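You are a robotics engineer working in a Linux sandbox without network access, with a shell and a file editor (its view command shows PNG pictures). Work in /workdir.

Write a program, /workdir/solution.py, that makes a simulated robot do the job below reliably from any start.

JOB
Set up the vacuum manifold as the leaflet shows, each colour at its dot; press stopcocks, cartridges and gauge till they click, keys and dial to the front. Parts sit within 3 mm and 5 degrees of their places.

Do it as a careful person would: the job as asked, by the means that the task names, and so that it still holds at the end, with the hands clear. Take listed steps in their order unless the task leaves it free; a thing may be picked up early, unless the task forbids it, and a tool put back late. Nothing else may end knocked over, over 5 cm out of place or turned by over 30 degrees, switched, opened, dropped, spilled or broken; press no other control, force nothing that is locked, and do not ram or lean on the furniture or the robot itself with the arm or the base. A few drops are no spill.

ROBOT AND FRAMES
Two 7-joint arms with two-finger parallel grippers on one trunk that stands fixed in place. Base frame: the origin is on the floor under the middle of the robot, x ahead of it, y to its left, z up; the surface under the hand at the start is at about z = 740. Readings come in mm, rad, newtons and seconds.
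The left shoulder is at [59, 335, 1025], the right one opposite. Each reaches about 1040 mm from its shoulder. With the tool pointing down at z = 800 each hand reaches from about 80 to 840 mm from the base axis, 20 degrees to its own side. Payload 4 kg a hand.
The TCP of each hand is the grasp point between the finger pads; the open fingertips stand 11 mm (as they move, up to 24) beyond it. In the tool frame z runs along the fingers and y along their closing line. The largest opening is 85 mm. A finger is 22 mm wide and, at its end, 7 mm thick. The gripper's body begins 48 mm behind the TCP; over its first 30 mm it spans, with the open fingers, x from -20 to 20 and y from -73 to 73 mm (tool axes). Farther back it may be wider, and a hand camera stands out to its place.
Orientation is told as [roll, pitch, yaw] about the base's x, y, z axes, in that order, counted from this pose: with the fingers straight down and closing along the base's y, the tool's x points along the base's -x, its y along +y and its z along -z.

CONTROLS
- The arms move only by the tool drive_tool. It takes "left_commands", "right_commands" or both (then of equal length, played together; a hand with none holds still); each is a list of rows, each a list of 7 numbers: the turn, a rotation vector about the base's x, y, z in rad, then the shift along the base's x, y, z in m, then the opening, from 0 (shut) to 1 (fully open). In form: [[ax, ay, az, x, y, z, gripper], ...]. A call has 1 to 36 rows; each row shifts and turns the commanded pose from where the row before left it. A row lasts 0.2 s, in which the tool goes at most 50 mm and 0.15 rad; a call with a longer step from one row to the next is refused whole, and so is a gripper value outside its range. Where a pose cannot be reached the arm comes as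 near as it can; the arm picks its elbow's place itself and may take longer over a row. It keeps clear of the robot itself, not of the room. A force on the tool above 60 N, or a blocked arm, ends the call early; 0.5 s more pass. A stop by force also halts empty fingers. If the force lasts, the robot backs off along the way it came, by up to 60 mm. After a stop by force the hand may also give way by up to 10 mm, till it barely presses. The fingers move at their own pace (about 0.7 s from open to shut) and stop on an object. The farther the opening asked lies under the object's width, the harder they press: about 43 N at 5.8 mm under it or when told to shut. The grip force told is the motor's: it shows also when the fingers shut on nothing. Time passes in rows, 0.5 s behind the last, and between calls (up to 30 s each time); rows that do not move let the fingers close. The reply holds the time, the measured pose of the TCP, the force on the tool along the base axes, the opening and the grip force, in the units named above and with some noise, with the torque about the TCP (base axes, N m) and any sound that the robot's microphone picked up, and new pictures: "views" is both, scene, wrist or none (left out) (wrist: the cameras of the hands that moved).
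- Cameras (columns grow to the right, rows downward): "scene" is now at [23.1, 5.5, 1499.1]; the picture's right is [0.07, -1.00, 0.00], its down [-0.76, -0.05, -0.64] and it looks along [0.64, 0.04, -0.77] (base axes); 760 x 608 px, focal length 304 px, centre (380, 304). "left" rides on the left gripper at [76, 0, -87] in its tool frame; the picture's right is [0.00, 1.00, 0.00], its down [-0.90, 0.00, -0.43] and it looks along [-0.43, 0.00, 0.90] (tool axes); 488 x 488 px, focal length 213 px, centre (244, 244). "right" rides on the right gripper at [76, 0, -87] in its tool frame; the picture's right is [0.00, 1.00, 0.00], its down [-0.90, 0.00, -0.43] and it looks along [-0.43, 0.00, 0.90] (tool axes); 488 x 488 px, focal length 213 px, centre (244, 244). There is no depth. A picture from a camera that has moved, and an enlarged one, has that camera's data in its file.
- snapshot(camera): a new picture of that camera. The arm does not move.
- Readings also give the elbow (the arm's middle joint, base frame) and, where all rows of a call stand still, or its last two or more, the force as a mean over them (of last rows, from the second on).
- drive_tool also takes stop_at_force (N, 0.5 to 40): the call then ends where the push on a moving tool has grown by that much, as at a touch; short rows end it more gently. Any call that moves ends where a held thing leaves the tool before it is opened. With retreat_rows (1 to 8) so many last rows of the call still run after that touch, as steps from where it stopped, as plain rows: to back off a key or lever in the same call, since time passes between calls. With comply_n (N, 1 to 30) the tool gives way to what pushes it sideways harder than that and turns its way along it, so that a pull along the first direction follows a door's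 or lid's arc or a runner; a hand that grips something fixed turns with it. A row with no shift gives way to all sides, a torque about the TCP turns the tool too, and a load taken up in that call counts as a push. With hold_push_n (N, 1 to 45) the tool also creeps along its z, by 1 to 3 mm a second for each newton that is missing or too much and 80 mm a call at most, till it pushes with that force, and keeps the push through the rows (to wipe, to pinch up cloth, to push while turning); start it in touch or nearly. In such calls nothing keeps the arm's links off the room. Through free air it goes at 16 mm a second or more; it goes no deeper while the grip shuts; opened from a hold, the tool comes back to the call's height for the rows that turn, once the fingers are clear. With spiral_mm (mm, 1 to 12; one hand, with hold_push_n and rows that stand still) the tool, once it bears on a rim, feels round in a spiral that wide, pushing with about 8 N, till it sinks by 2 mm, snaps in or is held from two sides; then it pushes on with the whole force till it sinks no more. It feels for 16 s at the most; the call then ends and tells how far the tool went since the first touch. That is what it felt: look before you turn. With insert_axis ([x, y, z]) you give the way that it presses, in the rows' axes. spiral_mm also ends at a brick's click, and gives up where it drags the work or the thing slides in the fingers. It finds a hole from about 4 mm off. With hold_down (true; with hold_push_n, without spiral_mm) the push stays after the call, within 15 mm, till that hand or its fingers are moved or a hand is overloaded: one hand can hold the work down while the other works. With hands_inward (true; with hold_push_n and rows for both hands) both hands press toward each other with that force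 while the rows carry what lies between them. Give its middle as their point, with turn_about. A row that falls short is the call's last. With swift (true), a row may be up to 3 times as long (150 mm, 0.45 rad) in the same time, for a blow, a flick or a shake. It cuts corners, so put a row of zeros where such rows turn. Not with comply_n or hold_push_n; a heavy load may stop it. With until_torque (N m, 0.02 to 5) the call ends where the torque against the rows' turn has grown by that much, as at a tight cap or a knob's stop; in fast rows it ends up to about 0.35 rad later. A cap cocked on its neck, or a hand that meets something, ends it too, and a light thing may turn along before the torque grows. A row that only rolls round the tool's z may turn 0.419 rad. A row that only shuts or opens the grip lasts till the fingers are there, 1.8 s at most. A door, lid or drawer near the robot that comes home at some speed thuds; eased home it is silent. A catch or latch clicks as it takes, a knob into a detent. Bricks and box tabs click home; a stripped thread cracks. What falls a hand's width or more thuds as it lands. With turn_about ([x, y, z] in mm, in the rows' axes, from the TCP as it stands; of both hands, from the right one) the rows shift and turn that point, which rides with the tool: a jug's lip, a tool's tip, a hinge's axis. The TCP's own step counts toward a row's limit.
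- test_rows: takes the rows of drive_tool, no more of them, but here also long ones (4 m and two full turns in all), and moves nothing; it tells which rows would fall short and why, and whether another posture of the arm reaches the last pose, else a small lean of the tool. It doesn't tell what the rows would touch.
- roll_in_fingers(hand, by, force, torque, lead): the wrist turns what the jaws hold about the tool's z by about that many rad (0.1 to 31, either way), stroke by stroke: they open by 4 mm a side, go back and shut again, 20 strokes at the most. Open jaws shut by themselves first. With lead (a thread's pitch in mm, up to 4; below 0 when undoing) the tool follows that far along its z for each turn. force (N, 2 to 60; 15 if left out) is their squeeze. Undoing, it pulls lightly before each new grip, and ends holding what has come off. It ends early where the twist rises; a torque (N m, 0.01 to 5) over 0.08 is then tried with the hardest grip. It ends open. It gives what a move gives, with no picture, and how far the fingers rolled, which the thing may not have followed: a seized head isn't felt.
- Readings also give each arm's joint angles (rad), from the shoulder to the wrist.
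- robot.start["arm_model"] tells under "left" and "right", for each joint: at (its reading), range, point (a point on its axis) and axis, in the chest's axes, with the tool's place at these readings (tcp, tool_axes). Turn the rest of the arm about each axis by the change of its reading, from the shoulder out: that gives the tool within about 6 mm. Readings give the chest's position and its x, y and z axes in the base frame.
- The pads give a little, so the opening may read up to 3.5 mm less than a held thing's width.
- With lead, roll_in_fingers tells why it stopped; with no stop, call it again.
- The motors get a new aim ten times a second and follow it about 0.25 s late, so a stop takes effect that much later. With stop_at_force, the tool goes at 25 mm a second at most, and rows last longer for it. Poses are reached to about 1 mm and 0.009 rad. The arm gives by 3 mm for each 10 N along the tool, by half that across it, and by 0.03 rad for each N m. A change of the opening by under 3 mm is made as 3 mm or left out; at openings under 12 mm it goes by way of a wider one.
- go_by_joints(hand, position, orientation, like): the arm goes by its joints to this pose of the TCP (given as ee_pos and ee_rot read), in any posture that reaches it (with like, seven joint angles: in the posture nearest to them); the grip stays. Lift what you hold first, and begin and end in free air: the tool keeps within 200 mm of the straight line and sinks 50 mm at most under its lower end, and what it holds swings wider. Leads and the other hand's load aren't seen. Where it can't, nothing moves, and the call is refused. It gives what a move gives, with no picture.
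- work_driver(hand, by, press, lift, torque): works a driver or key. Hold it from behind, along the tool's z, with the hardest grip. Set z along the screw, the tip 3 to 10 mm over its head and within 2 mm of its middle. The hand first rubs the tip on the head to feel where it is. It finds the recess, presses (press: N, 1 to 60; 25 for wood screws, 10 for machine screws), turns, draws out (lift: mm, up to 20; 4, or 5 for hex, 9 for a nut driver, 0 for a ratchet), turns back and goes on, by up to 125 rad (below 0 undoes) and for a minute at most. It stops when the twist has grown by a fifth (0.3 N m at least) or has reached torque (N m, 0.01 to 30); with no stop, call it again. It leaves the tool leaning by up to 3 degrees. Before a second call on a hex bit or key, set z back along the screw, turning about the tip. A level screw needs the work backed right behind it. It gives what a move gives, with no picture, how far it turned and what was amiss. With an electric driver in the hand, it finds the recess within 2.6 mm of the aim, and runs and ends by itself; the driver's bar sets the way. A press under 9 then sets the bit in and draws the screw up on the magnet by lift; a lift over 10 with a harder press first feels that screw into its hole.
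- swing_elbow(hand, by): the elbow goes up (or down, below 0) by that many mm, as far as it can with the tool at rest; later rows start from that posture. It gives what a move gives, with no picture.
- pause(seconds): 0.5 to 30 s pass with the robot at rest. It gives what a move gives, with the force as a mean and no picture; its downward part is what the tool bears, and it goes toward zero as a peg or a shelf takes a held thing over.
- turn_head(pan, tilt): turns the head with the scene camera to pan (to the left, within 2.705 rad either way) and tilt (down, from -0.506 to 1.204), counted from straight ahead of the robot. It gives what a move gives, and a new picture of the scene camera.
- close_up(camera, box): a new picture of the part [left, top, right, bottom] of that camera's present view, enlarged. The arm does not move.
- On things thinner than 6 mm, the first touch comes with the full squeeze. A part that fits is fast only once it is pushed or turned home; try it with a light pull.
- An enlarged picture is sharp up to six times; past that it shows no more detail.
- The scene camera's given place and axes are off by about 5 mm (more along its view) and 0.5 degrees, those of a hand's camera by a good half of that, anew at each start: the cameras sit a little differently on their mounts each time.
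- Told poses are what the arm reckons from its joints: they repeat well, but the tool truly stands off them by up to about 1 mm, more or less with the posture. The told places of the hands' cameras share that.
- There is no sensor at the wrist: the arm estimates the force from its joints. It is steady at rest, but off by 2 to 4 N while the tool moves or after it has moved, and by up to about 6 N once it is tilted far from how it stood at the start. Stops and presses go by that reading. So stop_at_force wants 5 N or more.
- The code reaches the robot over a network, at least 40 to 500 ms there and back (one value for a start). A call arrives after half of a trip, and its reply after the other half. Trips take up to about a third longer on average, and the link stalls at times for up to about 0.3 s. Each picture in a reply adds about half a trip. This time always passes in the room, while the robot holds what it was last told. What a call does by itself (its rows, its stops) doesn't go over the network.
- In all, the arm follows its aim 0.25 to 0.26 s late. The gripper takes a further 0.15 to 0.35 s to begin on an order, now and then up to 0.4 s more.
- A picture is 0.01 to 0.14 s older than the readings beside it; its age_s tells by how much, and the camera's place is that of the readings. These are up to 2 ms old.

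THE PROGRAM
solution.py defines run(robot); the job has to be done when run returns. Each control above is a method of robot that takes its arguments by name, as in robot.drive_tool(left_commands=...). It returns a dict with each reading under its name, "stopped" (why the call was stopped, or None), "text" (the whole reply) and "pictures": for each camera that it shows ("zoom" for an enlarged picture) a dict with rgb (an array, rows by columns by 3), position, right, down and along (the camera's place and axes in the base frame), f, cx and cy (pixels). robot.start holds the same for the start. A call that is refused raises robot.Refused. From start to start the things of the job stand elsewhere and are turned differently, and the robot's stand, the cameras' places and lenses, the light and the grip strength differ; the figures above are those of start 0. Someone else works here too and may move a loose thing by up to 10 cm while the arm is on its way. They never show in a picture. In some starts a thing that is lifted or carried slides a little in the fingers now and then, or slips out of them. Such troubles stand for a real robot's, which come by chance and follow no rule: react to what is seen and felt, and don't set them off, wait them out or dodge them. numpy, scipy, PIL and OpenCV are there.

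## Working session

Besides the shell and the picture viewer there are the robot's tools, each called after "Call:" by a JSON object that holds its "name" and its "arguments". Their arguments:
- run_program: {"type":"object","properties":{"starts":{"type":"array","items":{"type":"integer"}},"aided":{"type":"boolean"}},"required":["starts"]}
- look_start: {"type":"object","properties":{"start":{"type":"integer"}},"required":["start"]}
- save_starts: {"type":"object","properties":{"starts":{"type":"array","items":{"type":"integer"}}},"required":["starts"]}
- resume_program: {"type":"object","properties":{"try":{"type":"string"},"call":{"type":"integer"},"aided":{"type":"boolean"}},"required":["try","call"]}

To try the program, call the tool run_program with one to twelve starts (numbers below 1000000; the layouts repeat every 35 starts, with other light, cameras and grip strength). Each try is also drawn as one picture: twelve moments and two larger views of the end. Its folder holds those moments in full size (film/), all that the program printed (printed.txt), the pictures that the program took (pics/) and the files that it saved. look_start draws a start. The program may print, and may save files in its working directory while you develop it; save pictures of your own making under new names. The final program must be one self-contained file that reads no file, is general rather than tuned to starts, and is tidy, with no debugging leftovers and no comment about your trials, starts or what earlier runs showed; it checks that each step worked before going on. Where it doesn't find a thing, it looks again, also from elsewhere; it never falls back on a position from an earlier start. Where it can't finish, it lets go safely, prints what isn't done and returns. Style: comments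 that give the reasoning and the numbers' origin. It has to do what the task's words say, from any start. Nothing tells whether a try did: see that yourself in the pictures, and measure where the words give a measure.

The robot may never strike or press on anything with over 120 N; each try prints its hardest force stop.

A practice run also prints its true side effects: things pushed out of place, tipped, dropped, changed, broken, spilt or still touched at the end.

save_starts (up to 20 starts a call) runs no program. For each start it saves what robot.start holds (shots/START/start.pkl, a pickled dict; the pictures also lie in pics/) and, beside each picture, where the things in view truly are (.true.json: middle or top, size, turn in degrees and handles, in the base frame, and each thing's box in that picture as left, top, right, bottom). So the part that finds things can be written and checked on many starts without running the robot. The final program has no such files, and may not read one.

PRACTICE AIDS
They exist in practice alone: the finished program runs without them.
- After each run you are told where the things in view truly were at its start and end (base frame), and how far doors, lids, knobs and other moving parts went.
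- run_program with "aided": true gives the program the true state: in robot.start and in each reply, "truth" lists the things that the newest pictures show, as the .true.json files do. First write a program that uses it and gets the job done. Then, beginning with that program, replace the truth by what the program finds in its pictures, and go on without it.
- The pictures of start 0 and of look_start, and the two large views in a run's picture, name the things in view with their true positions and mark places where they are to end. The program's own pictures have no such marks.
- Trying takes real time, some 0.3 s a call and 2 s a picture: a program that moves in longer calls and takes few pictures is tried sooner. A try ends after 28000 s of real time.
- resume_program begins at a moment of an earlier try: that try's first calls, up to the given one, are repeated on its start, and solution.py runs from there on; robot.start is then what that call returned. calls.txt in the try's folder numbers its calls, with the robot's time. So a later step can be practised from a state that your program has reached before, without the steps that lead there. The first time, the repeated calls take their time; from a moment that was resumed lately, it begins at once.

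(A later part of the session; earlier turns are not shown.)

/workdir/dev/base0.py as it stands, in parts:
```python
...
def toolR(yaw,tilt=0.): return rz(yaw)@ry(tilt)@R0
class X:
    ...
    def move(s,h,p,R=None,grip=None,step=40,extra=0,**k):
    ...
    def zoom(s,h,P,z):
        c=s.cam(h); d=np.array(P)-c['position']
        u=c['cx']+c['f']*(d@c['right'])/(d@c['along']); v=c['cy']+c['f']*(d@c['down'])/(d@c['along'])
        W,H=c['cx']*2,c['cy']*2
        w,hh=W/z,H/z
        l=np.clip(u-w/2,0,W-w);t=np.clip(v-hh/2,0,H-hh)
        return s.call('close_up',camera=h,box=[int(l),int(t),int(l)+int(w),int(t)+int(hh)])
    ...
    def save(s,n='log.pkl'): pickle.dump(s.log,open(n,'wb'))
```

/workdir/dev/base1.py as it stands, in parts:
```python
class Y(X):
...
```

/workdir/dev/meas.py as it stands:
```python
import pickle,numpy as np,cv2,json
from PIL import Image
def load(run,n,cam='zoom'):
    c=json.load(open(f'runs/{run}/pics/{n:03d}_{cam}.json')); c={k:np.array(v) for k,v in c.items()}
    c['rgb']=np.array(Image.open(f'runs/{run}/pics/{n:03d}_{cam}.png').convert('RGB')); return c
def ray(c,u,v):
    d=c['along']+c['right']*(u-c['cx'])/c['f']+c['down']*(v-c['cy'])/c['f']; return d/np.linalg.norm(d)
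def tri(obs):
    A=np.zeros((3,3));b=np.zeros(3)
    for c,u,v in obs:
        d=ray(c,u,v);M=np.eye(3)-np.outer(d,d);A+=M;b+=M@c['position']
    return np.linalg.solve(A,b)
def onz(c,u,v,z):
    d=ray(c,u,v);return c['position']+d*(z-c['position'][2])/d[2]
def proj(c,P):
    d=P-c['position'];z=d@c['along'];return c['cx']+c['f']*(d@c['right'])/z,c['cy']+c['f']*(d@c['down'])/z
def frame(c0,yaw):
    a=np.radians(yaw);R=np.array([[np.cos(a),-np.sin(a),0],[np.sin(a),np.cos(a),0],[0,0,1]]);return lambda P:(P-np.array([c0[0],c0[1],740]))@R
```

View /tmp/m.png

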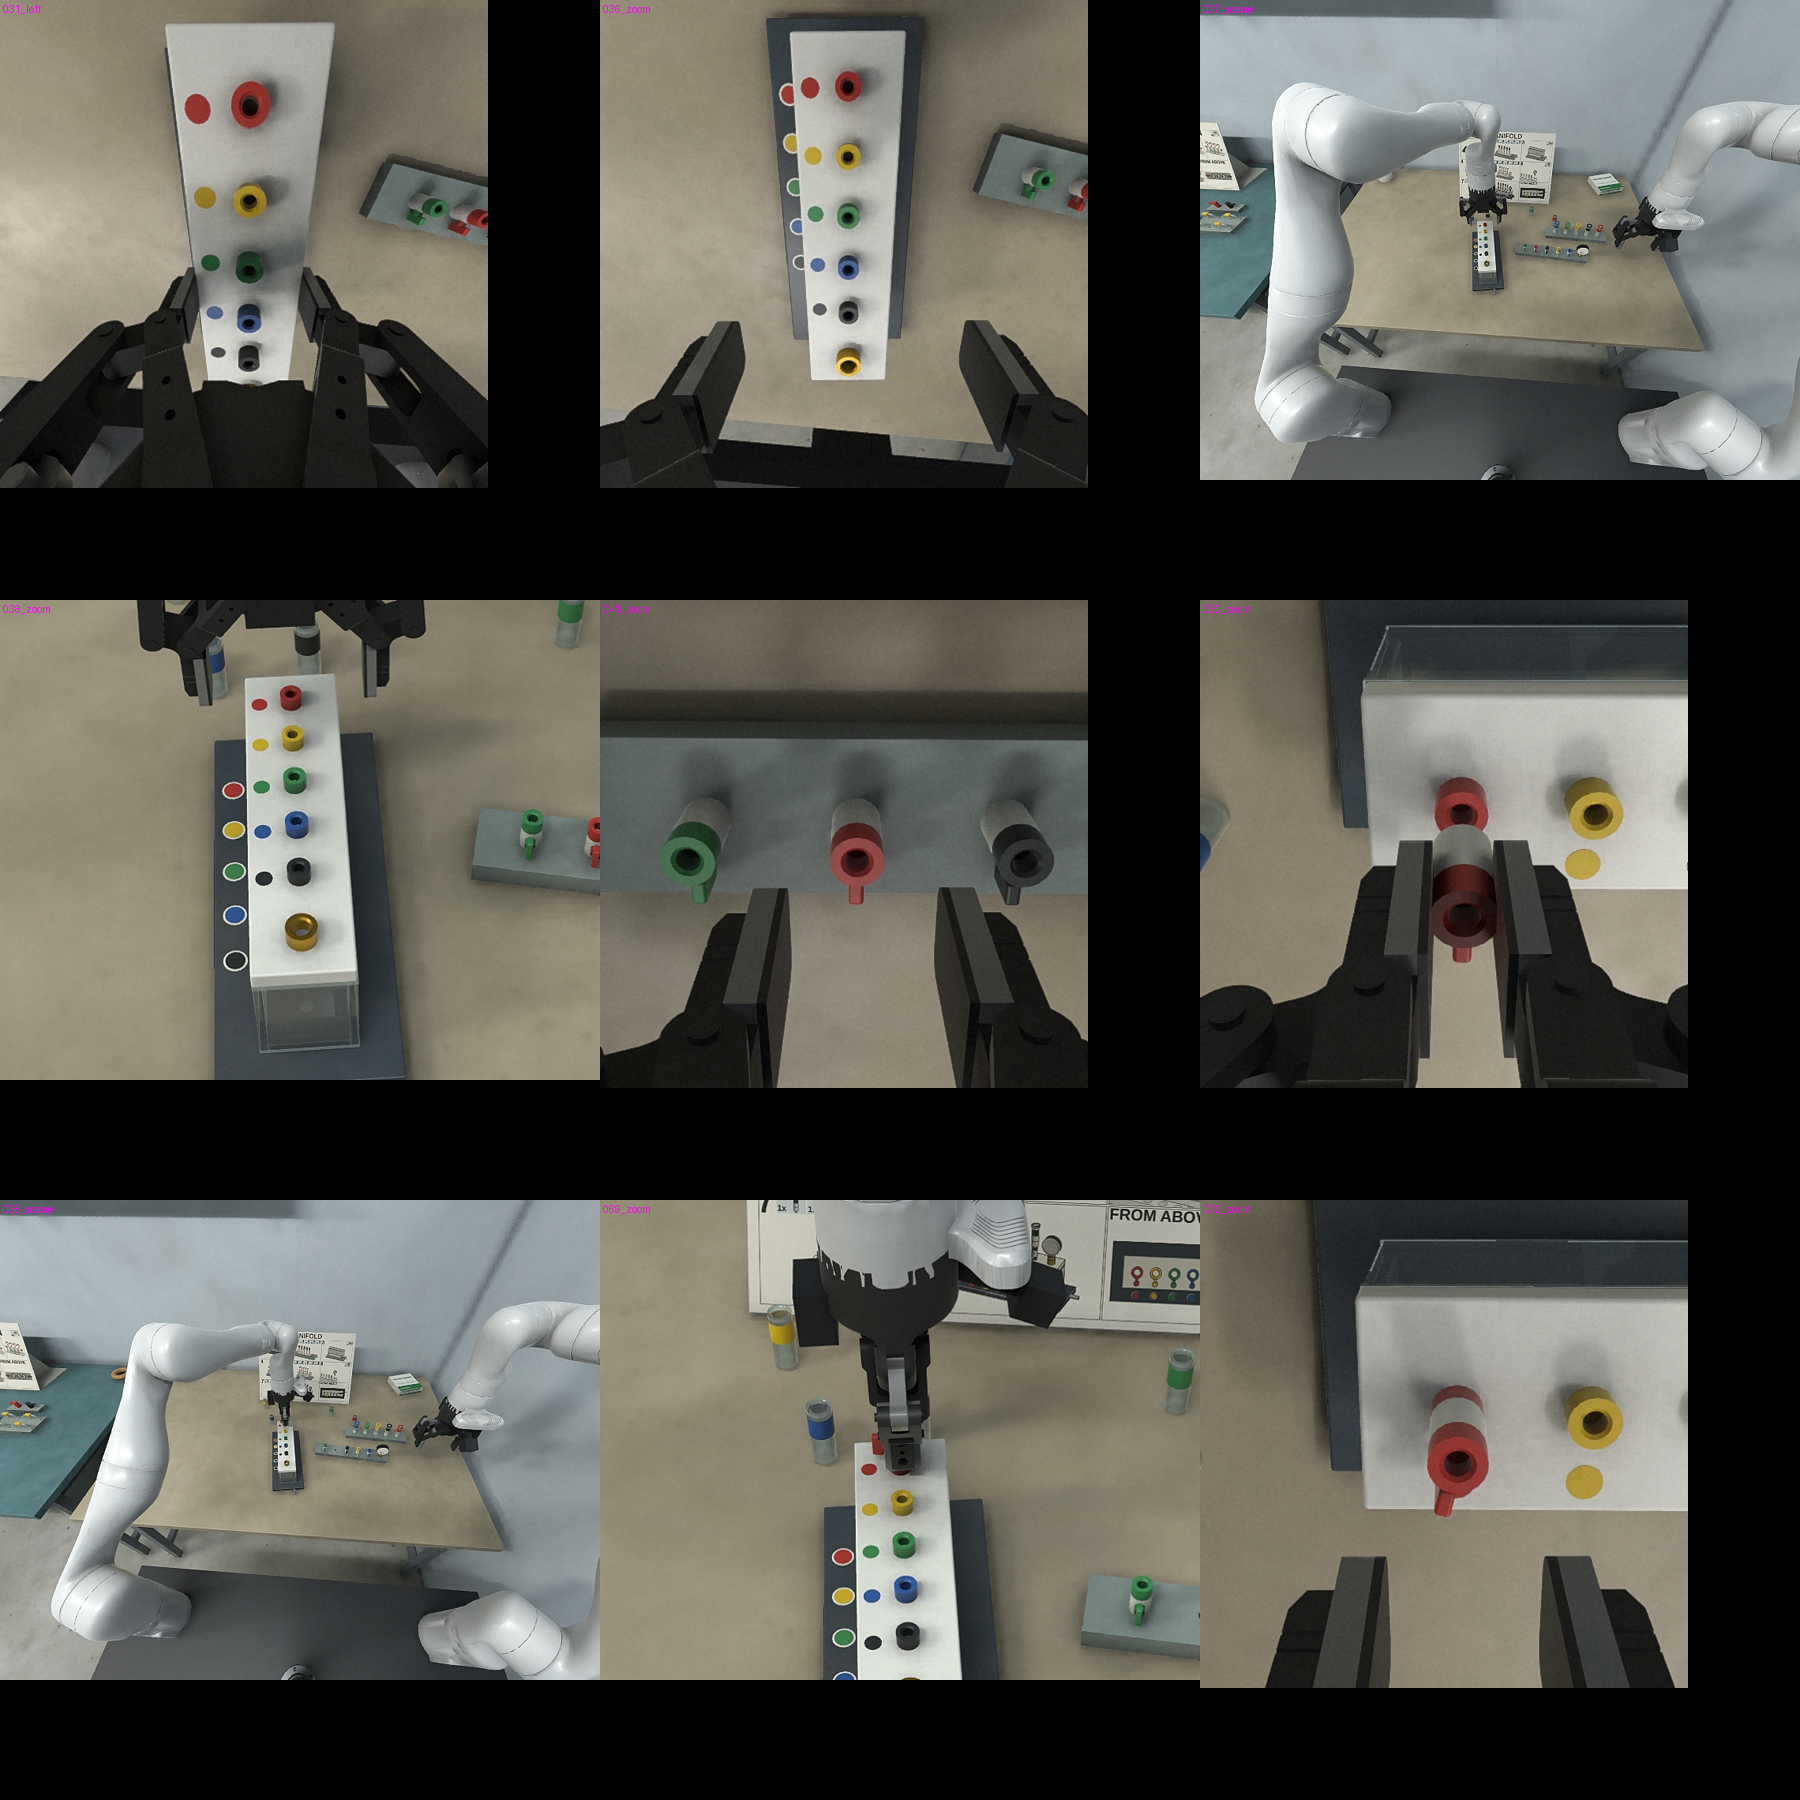

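```bash
cd /workdir; sed -n '34,46p' runs/008_start0/calls.txt; cat dev/base0.py dev/base1.py > solution.py; cat >> solution.py <<'EOF'

def run(robot):
    x=Y(robot); D=np.radians
    h='left'; x.grip[h]=0; x.show=lambda *a:None
    for dx,dy in [(0,0),(1,0),(2,0),(3,0),(-1,0),(-2,0),(-3,0),(0,1),(0,2),(0,3),(0,-1),(0,-2),(1,1),(1,2),(-1,1),(-1,2)]:
        p=np.array([648.+dx,101+dy])
        x.move(h,[*p,889],toolR(1.716))
        r=x.move(h,[*p,876],step=1.5,stop_at_force=6)
        print(dx,dy,r['left_ee_pos'],r['left_contact_force'],[l for l in r['text'].split('\n') if 'heard' in l])
        x.move(h,d=[0,0,10])
    x.zoom(h,[*p,850],3)
EOF
```

```text
34 41.8 s drive_tool
35 43.1 s drive_tool
36 44.1 s drive_tool
37 45.6 s drive_tool
38 48.2 s drive_tool
39 49.1 s drive_tool
40 49.2 s close_up
41 50.6 s drive_tool
42 51.4 s drive_tool
43 52.2 s drive_tool
44 53.0 s drive_tool
45 53.7 s drive_tool
46 54.5 s drive_tool
```

Call:
{"name": "resume_program", "arguments": {"try": "008_start0", "call": 39}}

```text
start 0: the program ran to its end; ended at 107 s after 49 calls; force stops 0; side effects: vm cock red is still touched; picture: runs/009_start0/film.png
truly, at the start (base frame, mm): manifold base middle [551.0, 89.0, 759.0], turned -172.0 degrees; red catch vial middle [768.0, -178.0, 766.0], turned -8.0 degrees; yellow catch vial middle [843.0, 216.0, 766.0], turned -2.0 degrees; green catch vial middle [815.0, -82.0, 766.0], turned -72.0 degrees; blue catch vial middle [746.0, 172.0, 766.0], turned -84.0 degrees; black catch vial middle [768.0, 107.0, 766.0], turned 121.0 degrees; glass chamber middle [534.0, 310.0, 775.0], turned -118.0 degrees; manifold top plate middle [776.0, 379.0, 754.0], turned 77.0 degrees; red luer stopcock middle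 [602.0, -95.0, 765.0], turned -95.0 degrees; red silica cartridge middle [697.0, -345.0, 780.0], turned -94.0 degrees; yellow luer stopcock middle [595.0, -179.0, 765.0], turned -95.0 degrees; yellow silica cartridge middle [702.0, -261.0, 780.0], turned -94.0 degrees; green luer stopcock middle [606.0, -54.0, 765.0], turned -95.0 degrees; green silica cartridge middle [705.0, -219.0, 780.0], turned -94.0 degrees; blue luer stopcock middle [592.0, -221.0, 765.0], turned -95.0 degrees; blue silica cartridge middle [707.0, -177.0, 780.0], turned -94.0 degrees
truly, at the end (base frame, mm): manifold base middle [551.0, 89.0, 759.0], turned -172.0 degrees; red catch vial middle [768.0, -178.0, 766.0], turned -8.0 degrees; yellow catch vial middle [843.0, 216.0, 766.0], turned -2.0 degrees; green catch vial middle [815.0, -82.0, 766.0], turned -72.0 degrees; blue catch vial middle [746.0, 172.0, 766.0], turned -84.0 degrees; black catch vial middle [768.0, 107.0, 766.0], turned 121.0 degrees; glass chamber middle [561.0, 90.0, 789.0], turned -172.0 degrees; manifold top plate middle [560.0, 90.0, 833.0], turned -171.0 degrees; red luer stopcock middle [647.0, 108.0, 865.0], turned -173.0 degrees; red silica cartridge middle [697.0, -345.0, 780.0], turned -94.0 degrees; yellow luer stopcock middle [595.0, -179.0, 765.0], turned -95.0 degrees; yellow silica cartridge middle [702.0, -261.0, 780.0], turned -94.0 degrees; green luer stopcock middle [606.0, -54.0, 765.0], turned -95.0 degrees; green silica cartridge middle [705.0, -219.0, 780.0], turned -94.0 degrees; blue luer stopcock middle [592.0, -221.0, 765.0], turned -95.0 degrees; blue silica cartridge middle [707.0, -177.0, 780.0], turned -94.0 degrees
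0 0 [648.0, 100.7, 885.4] [1.3, -1.1, 1.5] []
1 0 [649.0, 101.1, 886.3] [1.0, 1.1, 1.6] []
2 0 [650.4, 101.2, 886.6] [1.9, -1.1, 0.9] []
3 0 [650.6, 100.9, 886.6] [0.5, 0.8, 1.0] []
-1 0 [647.5, 101.2, 880.6] [2.2, 1.6, 0.6] []
-2 0 [646.3, 100.9, 884.8] [2.0, 1.5, 0.3] []
-3 0 [645.1, 101.3, 885.8] [2.9, 3.0, 0.4] []
0 1 [647.4, 101.8, 880.4] [3.1, -0.1, 0.7] []
0 2 [647.7, 102.6, 885.4] [2.2, 0.9, -0.1] []
0 3 [647.9, 105.0, 886.6] [2.3, 0.5, 0.3] []
0 -1 [648.1, 99.1, 886.4] [2.5, -0.3, 1.2] []
0 -2 [648.2, 99.2, 886.5] [1.9, 2.9, 0.8] []
1 1 [648.7, 101.9, 884.6] [1.3, 1.5, 1.0] []
1 2 [649.1, 102.8, 885.9] [1.3, 2.7, 1.3] []
-1 1 [646.9, 102.6, 880.4] [1.7, 2.9, 2.3] []
-1 2 [646.9, 102.8, 880.2] [1.1, 1.1, 2.2] []
```

```bash
cd /workdir; cat dev/base0.py dev/base1.py > solution.py; cat >> solution.py <<'EOF'

def run(robot):
    x=Y(robot); D=np.radians
    h='left'; x.grip[h]=0
    p=np.array([647.,102])
    x.move(h,[*p,889],toolR(1.716))
    r=x.move(h,[*p,876],step=1.5,stop_at_force=6)
    for k in range(14):
        r=x.move(h,d=[0,0,-2])
    x.move(h,d=[0,0,26])
    x.move(h,d=[0,0,3]); x.move(h,d=[0,0,3]); x.move(h,d=[0,0,3]); x.move(h,d=[0,0,-6])
    x.zoom(h,[*p,850],3)
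    x.move(h,grip=24); x.move(h,[*p,950])
EOF
```

```text
(no output)
```

Call:
{"name": "resume_program", "arguments": {"try": "008_start0", "call": 39}}

```text
start 0: the program ran to its end; ended at 70 s after 24 calls; force stops 0; side effects: none; picture: runs/010_start0/film.png
truly, at the start (base frame, mm): manifold base middle [551.0, 89.0, 759.0], turned -172.0 degrees; red catch vial middle [768.0, -178.0, 766.0], turned -8.0 degrees; yellow catch vial middle [843.0, 216.0, 766.0], turned -2.0 degrees; green catch vial middle [815.0, -82.0, 766.0], turned -72.0 degrees; blue catch vial middle [746.0, 172.0, 766.0], turned -84.0 degrees; black catch vial middle [768.0, 107.0, 766.0], turned 121.0 degrees; glass chamber middle [534.0, 310.0, 775.0], turned -118.0 degrees; manifold top plate middle [776.0, 379.0, 754.0], turned 77.0 degrees; red luer stopcock middle [602.0, -95.0, 765.0], turned -95.0 degrees; red silica cartridge middle [697.0, -345.0, 780.0], turned -94.0 degrees; yellow luer stopcock middle [595.0, -179.0, 765.0], turned -95.0 degrees; yellow silica cartridge middle [702.0, -261.0, 780.0], turned -94.0 degrees; green luer stopcock middle [606.0, -54.0, 765.0], turned -95.0 degrees; green silica cartridge middle [705.0, -219.0, 780.0], turned -94.0 degrees; blue luer stopcock middle [592.0, -221.0, 765.0], turned -95.0 degrees; blue silica cartridge middle [707.0, -177.0, 780.0], turned -94.0 degrees
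truly, at the end (base frame, mm): manifold base middle [551.0, 89.0, 759.0], turned -172.0 degrees; red catch vial middle [768.0, -178.0, 766.0], turned -8.0 degrees; yellow catch vial middle [843.0, 216.0, 766.0], turned -2.0 degrees; green catch vial middle [815.0, -82.0, 766.0], turned -72.0 degrees; blue catch vial middle [746.0, 172.0, 766.0], turned -84.0 degrees; black catch vial middle [768.0, 107.0, 766.0], turned 121.0 degrees; glass chamber middle [561.0, 90.0, 789.0], turned -172.0 degrees; manifold top plate middle [560.0, 90.0, 833.0], turned -172.0 degrees; red luer stopcock middle [647.0, 108.0, 854.0], turned -172.0 degrees; red silica cartridge middle [697.0, -345.0, 780.0], turned -94.0 degrees; yellow luer stopcock middle [595.0, -179.0, 765.0], turned -95.0 degrees; yellow silica cartridge middle [702.0, -261.0, 780.0], turned -94.0 degrees; green luer stopcock middle [606.0, -54.0, 765.0], turned -95.0 degrees; green silica cartridge middle [705.0, -219.0, 780.0], turned -94.0 degrees; blue luer stopcock middle [592.0, -221.0, 765.0], turned -95.0 degrees; blue silica cartridge middle [707.0, -177.0, 780.0], turned -94.0 degrees
 1.716] F [0.7, -0.3, 6.8] w 13.4 42.5 None t 52.3 []
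[647. 102. 874.] left at [647.2, 102.0, 880.4] [0.0, 0.0, 1.716] F [-0.1, 0.2, 9.5] w 13.4 43.3 None t 53.1 []
[647. 102. 872.] left at [647.3, 102.0, 880.4] [0.0, 0.0, 1.716] F [-1.2, 0.6, 12.3] w 13.4 42.3 None t 53.8 []
[647. 102. 870.] left at [647.2, 101.9, 880.3] [-0.004, 0.0, 1.716] F [-2.4, 1.2, 14.8] w 13.4 42.8 None t 54.6 []
[647. 102. 868.] left at [647.3, 101.9, 880.2] [-0.004, 0.002, 1.716] F [-3.3, 1.5, 18.0] w 13.4 42.3 None t 55.4 []
[647. 102. 866.] left at [647.9, 101.8, 880.0] [-0.005, 0.002, 1.716] F [-3.4, 1.6, 19.9] w 13.4 43.1 None t 56.2 ['heard: snap']
[647. 102. 864.] left at [647.9, 101.8, 879.0] [-0.007, 0.002, 1.717] F [-3.8, 1.8, 21.8] w 13.4 42.8 None t 56.9 []
[647. 102. 862.] left at [648.0, 101.8, 878.9] [-0.008, 0.003, 1.717] F [-4.8, 2.4, 24.4] w 13.4 42.8 None t 57.7 []
[647. 102. 860.] left at [648.1, 101.7, 878.9] [-0.008, 0.003, 1.717] F [-5.7, 2.9, 27.1] w 13.4 42.5 None t 58.5 []
[647. 102. 858.] left at [648.2, 101.7, 878.8] [-0.011, 0.007, 1.716] F [-6.1, 2.1, 29.5] w 13.4 42.5 None t 59.2 []
[647. 102. 856.] left at [648.4, 101.5, 878.3] [-0.012, 0.009, 1.716] F [-6.2, 1.8, 30.9] w 13.4 42.7 None t 60.0 []
[647. 102. 854.] left at [648.5, 101.2, 877.0] [-0.011, 0.009, 1.716] F [-6.8, 1.3, 31.2] w 13.4 43.0 None t 60.8 []
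[647. 102. 852.] left at [648.6, 101.2, 875.6] [-0.011, 0.009, 1.716] F [-7.2, 1.2, 32.2] w 13.4 42.6 None t 61.6 []
[647. 102. 850.] left at [648.5, 100.9, 874.5] [-0.011, 0.009, 1.716] F [-7.4, 1.5, 33.0] w 13.4 42.7 None t 62.3 []
[647. 102. 848.] left at [648.7, 100.9, 873.4] [-0.014, 0.009, 1.717] F [-6.4, 1.6, 33.7] w 13.4 43.1 None t 63.1 []
[647. 102. 874.] left at [647.1, 101.9, 873.7] [-0.002, 0.002, 1.718] F [1.6, -1.5, -1.4] w 13.4 42.5 None t 64.0 []
[647. 102. 877.] left at [647.5, 101.7, 876.4] [-0.005, 0.0, 1.717] F [1.2, -1.0, -2.2] w 13.4 42.3 None t 64.8 []
[647. 102. 880.] left at [647.4, 101.8, 879.2] [-0.007, 0.0, 1.716] F [1.0, -0.4, -2.1] w 13.4 42.8 None t 65.6 []
[647. 102. 883.] left at [647.5, 102.0, 881.8] [-0.005, 0.0, 1.715] F [0.9, -0.3, -2.2] w 13.4 42.9 None t 66.4 []
[647. 102. 877.] left at [647.5, 101.7, 876.6] [-0.005, 0.0, 1.717] F [0.3, -0.6, -1.4] w 13.4 42.7 None t 67.2 []
[647. 102. 877.] left at [647.3, 101.6, 877.7] [-0.007, 0.002, 1.717] F [1.2, -0.2, -0.3] w 24.3 0.1 None t 68.7 []
[647. 102. 950.] left at [646.9, 102.2, 950.6] [-0.007, 0.002, 1.717] F [0.0, 1.5, -0.2] w 24.3 0.2 None t 69.7 []
```

```bash
cd /workdir; python3 - <<'EOF'
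import pickle,numpy as np
from PIL import Image,ImageDraw
ims=[]
for s in [1,2,3,5,7,9,12,14,17]:
    d=pickle.load(open(f'shots/{s}/start.pkl','rb'))
    im=Image.fromarray(d['pictures']['scene']['rgb']); ImageDraw.Draw(im).text((3,3),str(s),fill=(255,0,255)); ims.append(np.array(im.resize((608,486))))
Image.fromarray(np.vstack([np.hstack(ims[i:i+3]) for i in (0,3,6)])).save('/tmp/m.png')
for s in range(20):
    d=pickle.load(open(f'shots/{s}/start.pkl','rb'))
    print(s,d['left_ee_pos'],d['left_ee_rot'],d['right_ee_pos'],d['right_ee_rot'],d['head pan, tilt'],d['left_joint angles'][6],d['right_joint angles'][6],round(d['pictures']['left']['f']),round(d['pictures']['right']['f']))
EOF
```

```text
0 [513.1, 177.8, 983.4] [0.0, 0.0, -0.002] [490.6, -233.8, 993.5] [0.0, -0.002, 0.0] [0.07, 0.873] 2.506 2.47 213 213
1 [504.5, 200.8, 1044.6] [0.0, 0.0, 0.0] [489.7, -235.7, 1068.7] [0.0, 0.002, 0.0] [0.112, 0.853] 2.595 2.496 213 213
2 [558.4, 286.2, 985.3] [-0.005, 0.002, 0.009] [433.1, -154.8, 1084.8] [0.0, -0.002, 0.002] [0.063, 0.935] 2.478 2.489 213 213
3 [486.6, 395.7, 1062.1] [0.0, 0.0, 0.0] [374.3, -36.4, 1018.3] [0.002, 0.0, 0.0] [0.269, 0.874] -2.698 2.349 213 213
4 [445.9, 311.1, 1068.8] [-0.002, 0.0, 0.0] [533.3, -102.8, 1021.7] [0.0, 0.0, 0.0] [0.162, 0.86] 2.363 2.464 213 213
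5 [482.0, 251.1, 1001.3] [0.0, 0.0, 0.0] [433.9, -151.7, 1065.7] [0.0, 0.0, 0.0] [0.094, 0.906] 2.798 2.475 213 213
6 [476.9, 261.8, 1053.4] [0.002, 0.0, 0.003] [486.3, -243.5, 1026.6] [0.0, 0.0, 0.0] [0.192, 1.011] 2.611 2.44 213 213
7 [439.6, 134.1, 1067.0] [0.0, 0.0, 0.0] [484.2, -247.2, 1030.7] [-0.002, -0.002, 0.002] [0.131, 0.955] 2.51 2.443 213 213
8 [503.2, 205.9, 1038.1] [0.003, 0.0, 0.0] [441.8, -127.1, 1087.2] [0.0, 0.0, 0.0] [0.255, 0.99] 2.32 2.506 213 213
9 [498.0, 218.8, 1060.3] [-0.002, 0.002, 0.005] [485.6, -244.5, 1053.0] [0.0, -0.002, 0.0] [0.154, 0.785] 2.758 2.508 213 213
10 [496.2, 222.2, 1066.0] [0.0, 0.0, 0.0] [502.3, -207.6, 1058.6] [0.0, 0.0, 0.0] [0.258, 0.946] 2.44 2.503 213 213
11 [484.5, 246.0, 1024.3] [0.0, 0.0, 0.0] [512.3, -181.5, 985.1] [0.0, -0.002, 0.0] [0.209, 1.084] 2.806 2.482 213 213
12 [466.6, 279.5, 1008.3] [-0.004, -0.002, 0.0] [501.7, -206.7, 1058.4] [0.0, 0.0, 0.004] [0.176, 0.965] 2.571 2.541 213 213
13 [466.9, 278.8, 1068.1] [0.0, -0.002, 0.002] [530.2, -120.5, 1001.9] [0.0, 0.0, 0.0] [0.22, 0.953] 2.602 2.461 213 213
14 [456.0, 295.3, 1074.5] [0.0, 0.0, 0.0] [453.1, -77.1, 1080.6] [0.0, 0.0, 0.0] [0.421, 0.948] 2.672 2.47 213 213
15 [515.7, 170.8, 1007.9] [-0.002, 0.004, 0.002] [484.0, -247.7, 1079.4] [0.0, -0.002, 0.0] [0.148, 0.988] 2.517 2.501 213 213
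16 [513.4, 178.5, 1003.7] [0.0, 0.0, 0.002] [521.2, -151.9, 1014.9] [0.003, 0.0, 0.004] [0.127, 0.951] 2.506 2.489 213 213
17 [423.7, 179.7, 1078.4] [0.0, 0.0, 0.0] [435.6, -146.6, 1062.3] [0.0, 0.0, 0.002] [0.047, 0.979] 2.648 2.477 213 213
18 [528.9, 223.9, 989.5] [0.0, 0.002, 0.002] [521.9, -149.4, 992.0] [0.0, 0.0, 0.0] [0.288, 0.883] 2.576 2.503 213 213
19 [484.6, 245.3, 1072.7] [0.0, 0.0, 0.0] [452.5, -80.8, 1057.1] [0.0, 0.0, 0.0] [0.286, 1.004] 2.812 2.449 213 213
```

View /tmp/m.png

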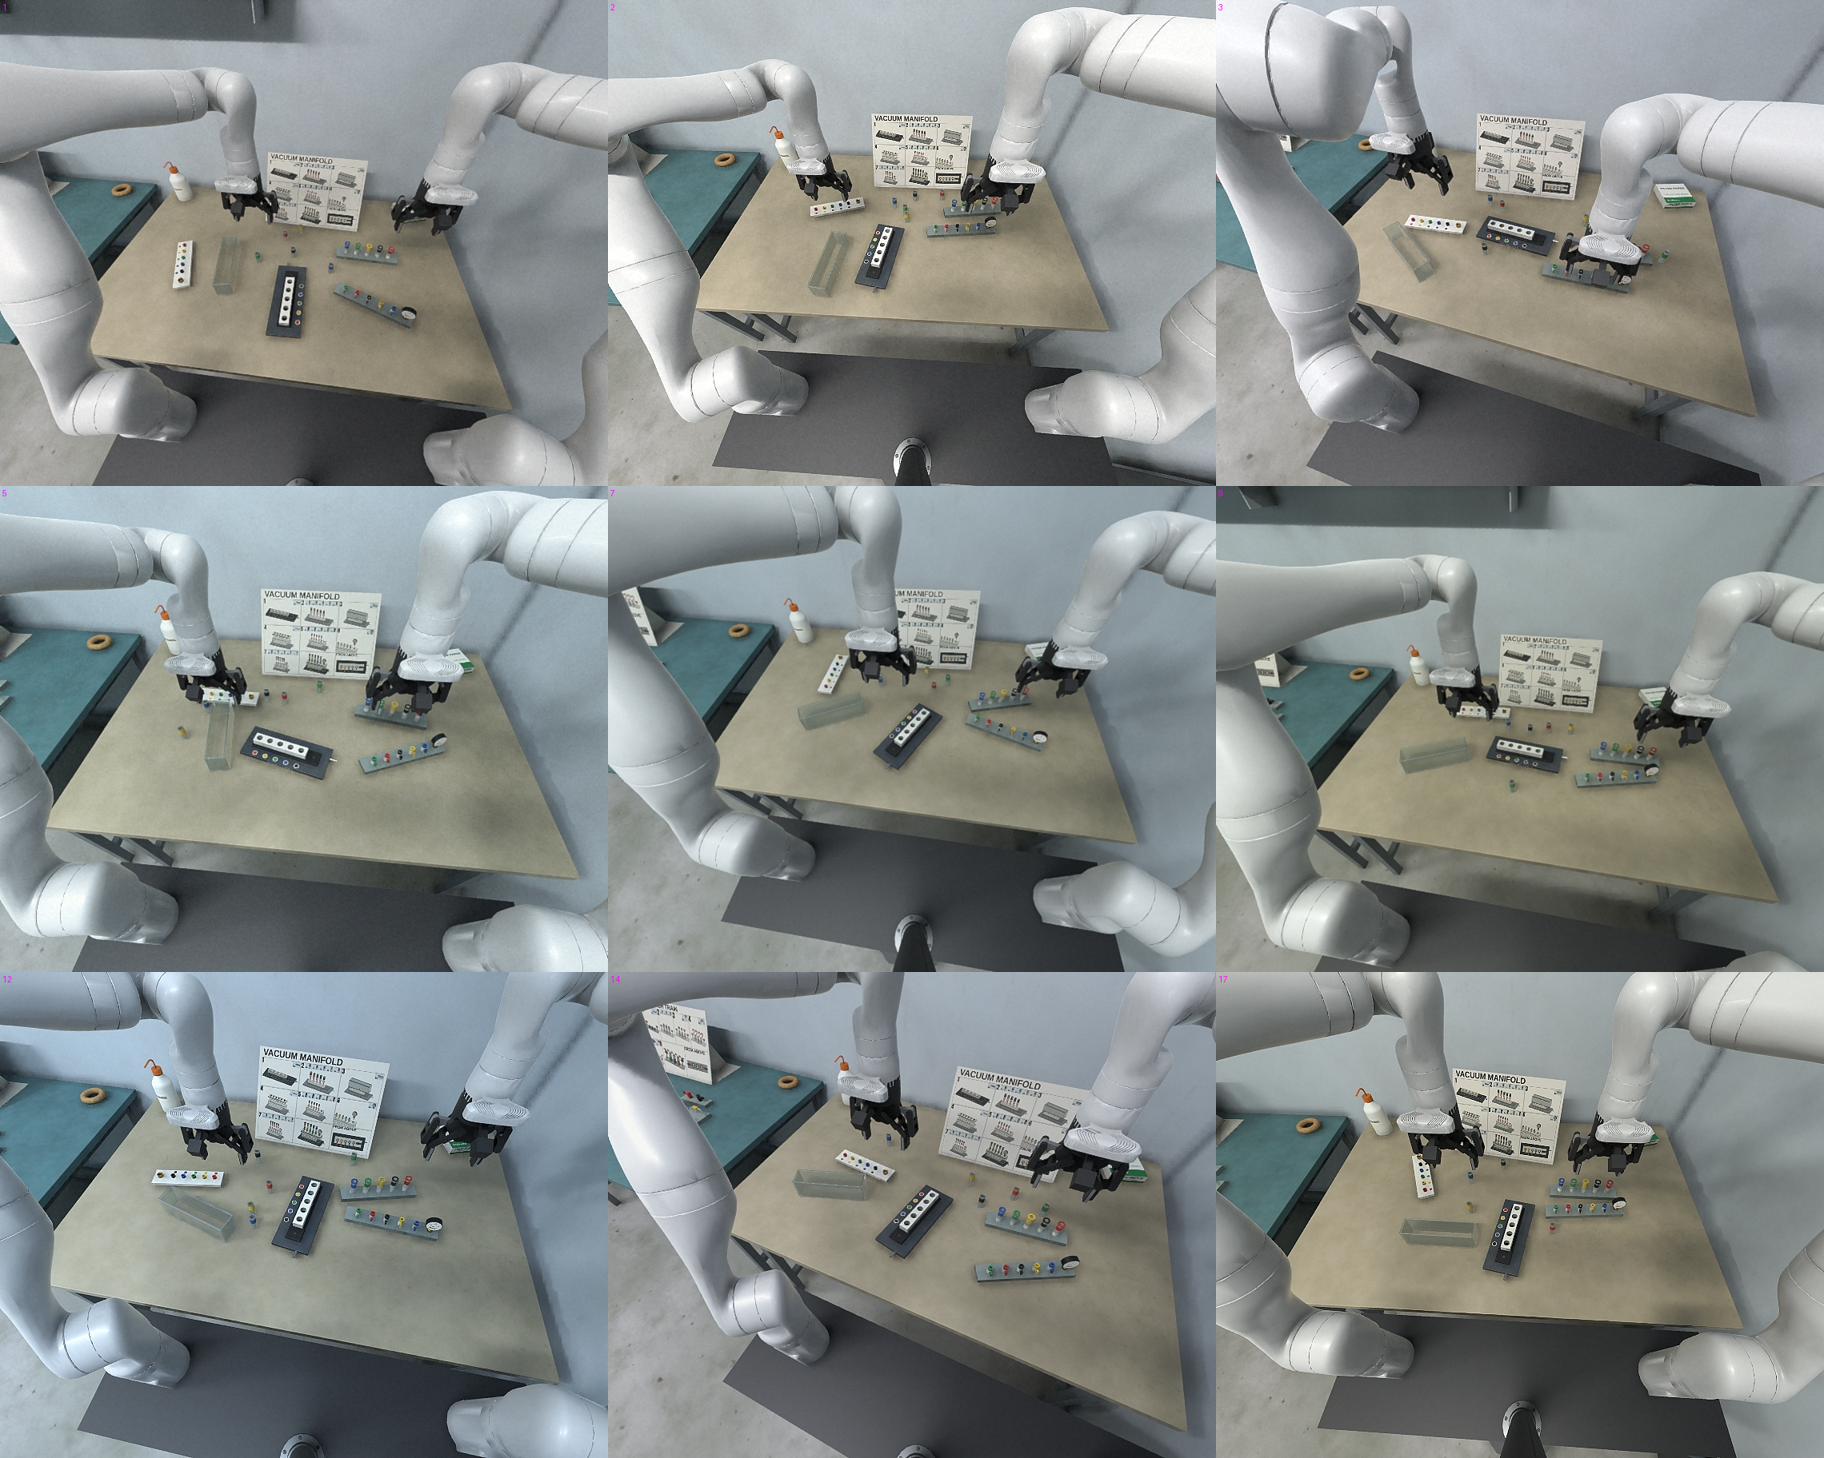

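```bash
cd /workdir; python3 - <<'EOF'
import pickle,numpy as np,cv2,sys
sys.path.insert(0,'dev')
from meas import *
from PIL import Image
c=load('002_start0',6,'scene')
Image.fromarray(cv2.resize(c['rgb'],None,fx=2,fy=2,interpolation=cv2.INTER_CUBIC)).save('/tmp/m.png')
import glob
for f in sorted(glob.glob('runs/*/log.pkl')):
    L=pickle.load(open(f,'rb'))
    print(f,len(L))
EOF
```

```text
runs/003_start0/log.pkl 77
runs/004_start0/log.pkl 90
runs/005_start0/log.pkl 93
runs/006_start0/log.pkl 112
runs/007_start0/log.pkl 13
runs/008_start0/log.pkl 43
```

View /tmp/m.png

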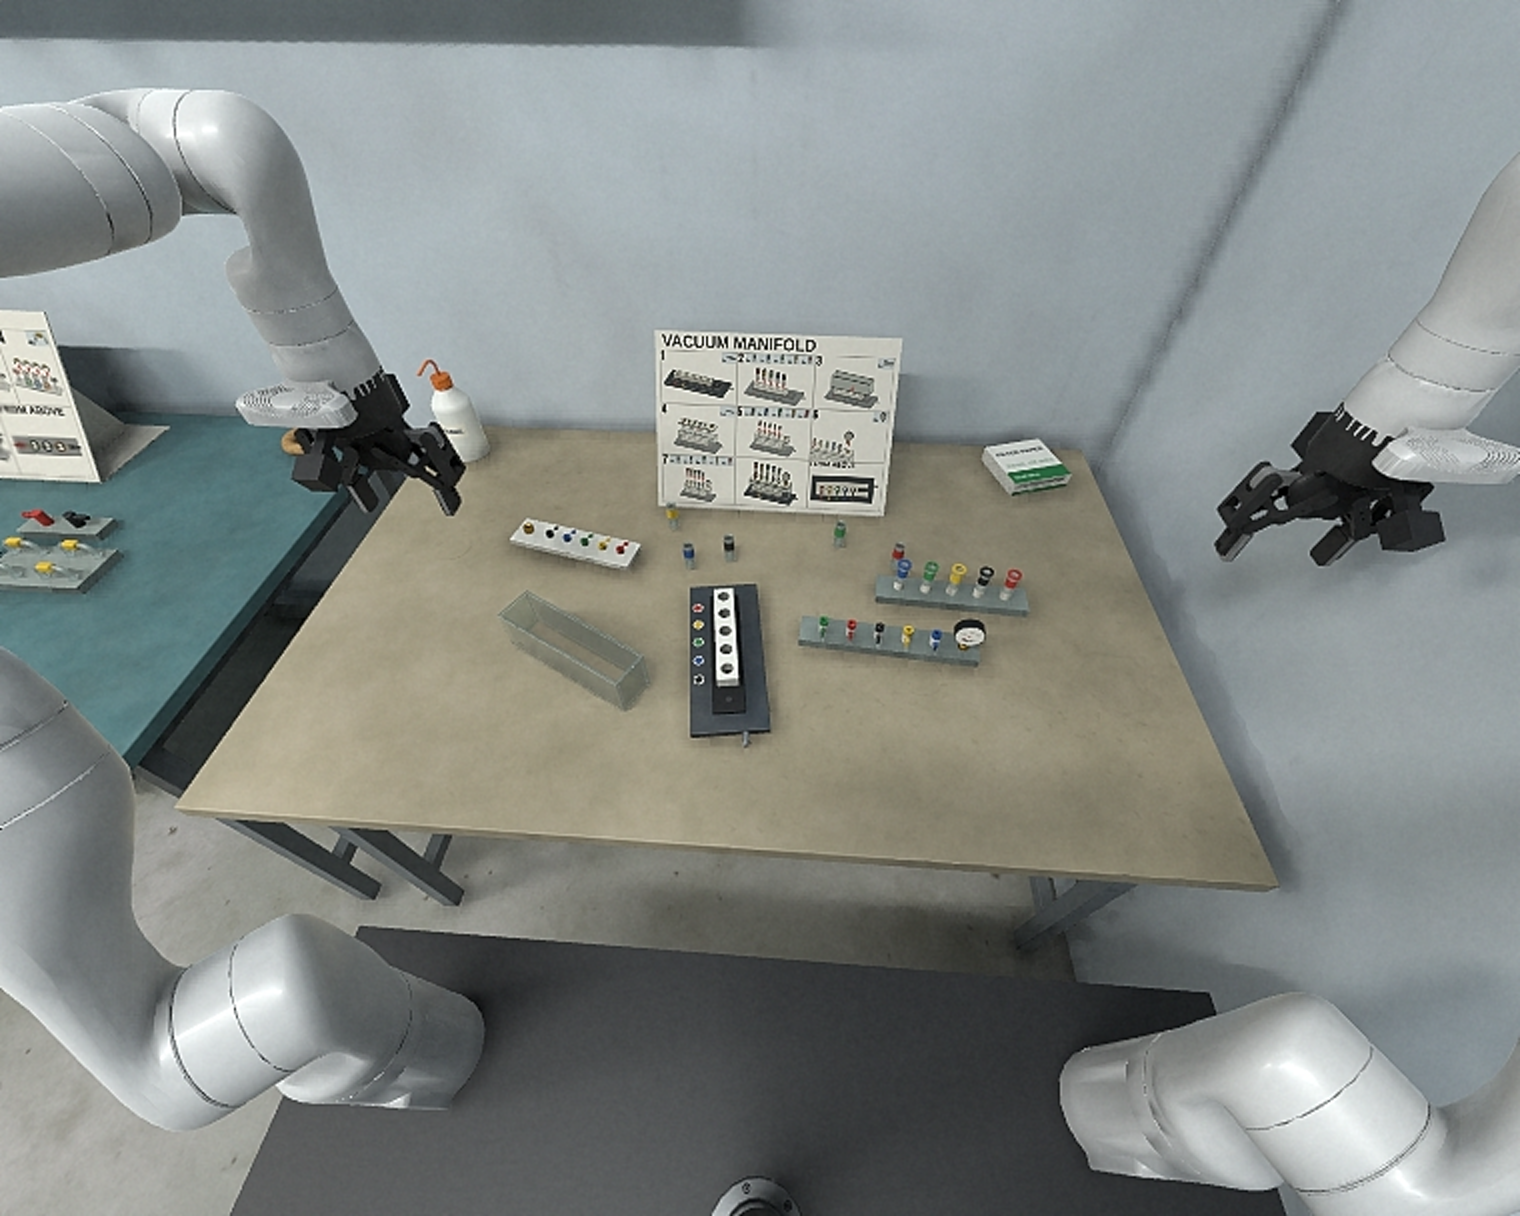

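```bash
cd /workdir; python3 - <<'EOF'
import pickle,numpy as np,cv2,sys,json,glob
sys.path.insert(0,'dev')
from meas import *
np.set_printoptions(precision=0,suppress=True)
c=load('002_start0',6,'scene')
for n,(u,v),z in [('nl',(178,805),740),('nr',(1277,885),740),('fr',(1083,450),740),('fl',(430,425),740),('wall',(1065,925),0),('wall',(1077,982),0),('lbl',(659,508),742),('lbr',(884,516),742),('box',(1010,495),740),('box',(1071,487),740),('bottle',(467,455),740)]:
    print(n,onz(c,u/2,v/2,z))
for z in(950,970,990,1010): print(z,onz(c,655/2,331/2,z),onz(c,451,169,z))
for s in range(20):
    T={t['name']:t for t in json.load(open(glob.glob(f'shots/{s}/pics/*scene.true.json')[0]))['things']}
    f=lambda n:(np.array(T[n]['centre'][:2]),T[n]['yaw']) if n in T else None
    print(s,*[f(n) for n in('manifold base','red luer stopcock','red silica cartridge','manifold top plate','glass chamber')],sep=' | ')
EOF
```

```text
nl [278. 771. 740.]
nr [ 275. -588.  740.]
fr [1133. -592.  740.]
fl [1127.  803.  740.]
wall [ 400. -653.    0.]
wall [ 290. -650.    0.]
lbl [888. 257. 742.]
lbr [ 895. -165.  742.]
box [ 975. -412.  740.]
box [1008. -536.  740.]
bottle [1027.  682.  740.]
950 [1156.  285.  950.] [1161. -183.  950.]
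970 [1115.  275.  970.] [1119. -176.  970.]
990 [1074.  265.  990.] [1078. -169.  990.]
1010 [1032.  255. 1010.] [1037. -162. 1010.]
0 | (array([551.,  89.]), -172.0) | (array([602., -95.]), -95.0) | (array([ 697., -345.]), -94.0) | (array([776., 379.]), 77.0) | (array([534., 310.]), -118.0)
1 | (array([438., 102.]), 2.0) | (array([ 458., -134.]), -112.0) | (array([ 649., -266.]), -92.0) | (array([528., 532.]), -159.0) | (array([529., 348.]), -170.0)
2 | (array([505., 147.]), 170.0) | (array([633., -97.]), -83.0) | (array([ 768., -294.]), -82.0) | (array([743., 364.]), -72.0) | (array([450., 312.]), 175.0)
3 | (array([662., 209.]), -94.0) | (array([540.,  11.]), -88.0) | (array([ 678., -219.]), -82.0) | (array([628., 524.]), -84.0) | (array([471., 540.]), -123.0)
4 | (array([662., 186.]), -95.0) | (array([537., -60.]), -62.0) | (array([ 708., -205.]), -95.0) | (array([745., 506.]), -77.0) | (array([508., 390.]), 113.0)
5 | (array([515.,  92.]), -105.0) | (array([ 507., -202.]), -68.0) | (array([ 678., -315.]), -100.0) | (array([728., 345.]), -91.0) | (array([547., 313.]), -170.0)
6 | (array([612., 131.]), -87.0) | (array([ 487., -130.]), -76.0) | (array([ 715., -268.]), -86.0) | (array([686., 519.]), 44.0) | (array([478., 483.]), -77.0)
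7 | (array([490.,  95.]), 151.0) | (array([ 566., -186.]), -108.0) | (array([ 713., -320.]), -74.0) | (array([762., 453.]), -2.0) | (array([546., 381.]), -62.0)
8 | (array([454., 194.]), 169.0) | (array([411., -62.]), -80.0) | (array([ 571., -139.]), -75.0) | (array([687., 598.]), 123.0) | (array([441., 464.]), -53.0)
9 | (array([646.,  90.]), -96.0) | (array([ 565., -165.]), -77.0) | (array([ 680., -345.]), -90.0) | (array([849., 309.]), -86.0) | (array([571., 412.]), -66.0)
10 | (array([584., 136.]), -92.0) | (array([437., -95.]), -105.0) | (array([ 580., -249.]), -82.0) | (array([774., 417.]), 150.0) | (array([366., 449.]), -163.0)
11 | (array([548., 179.]), -90.0) | (array([444., -62.]), -98.0) | (array([ 621., -246.]), -82.0) | (array([721., 445.]), 94.0) | (array([499., 465.]), 111.0)
12 | (array([516., 101.]), 171.0) | (array([ 532., -101.]), -95.0) | (array([ 666., -198.]), -75.0) | (array([588., 501.]), 98.0) | (array([445., 404.]), -108.0)
13 | (array([369., 123.]), -170.0) | (array([ 480., -102.]), -66.0) | (array([ 629., -264.]), -92.0) | (array([632., 472.]), -65.0) | (array([421., 375.]), -39.0)
14 | (array([490., 239.]), 167.0) | (array([423., -59.]), -63.0) | (array([ 606., -168.]), -85.0) | (array([642., 501.]), -97.0) | (array([495., 543.]), 108.0)
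15 | (array([424., 139.]), -9.0) | (array([ 563., -169.]), -90.0) | (array([ 674., -233.]), -82.0) | (array([672., 474.]), 141.0) | (array([516., 487.]), 87.0)
16 | (array([463., 112.]), 164.0) | (array([471., -90.]), -63.0) | (array([ 720., -209.]), -96.0) | (array([765., 455.]), 129.0) | (array([416., 325.]), -8.0)
17 | (array([422.,  64.]), 170.0) | (array([ 531., -128.]), -85.0) | (array([ 623., -272.]), -90.0) | (array([676., 422.]), 22.0) | (array([411., 285.]), 89.0)
18 | (array([654., 180.]), -89.0) | (array([613., -72.]), -86.0) | (array([ 750., -222.]), -88.0) | (array([791., 501.]), -81.0) | (array([563., 526.]), 91.0)
19 | (array([430., 237.]), 100.0) | (array([537., -72.]), -88.0) | (array([ 661., -217.]), -81.0) | (array([688., 495.]), 97.0) | (array([464., 539.]), -47.0)
```

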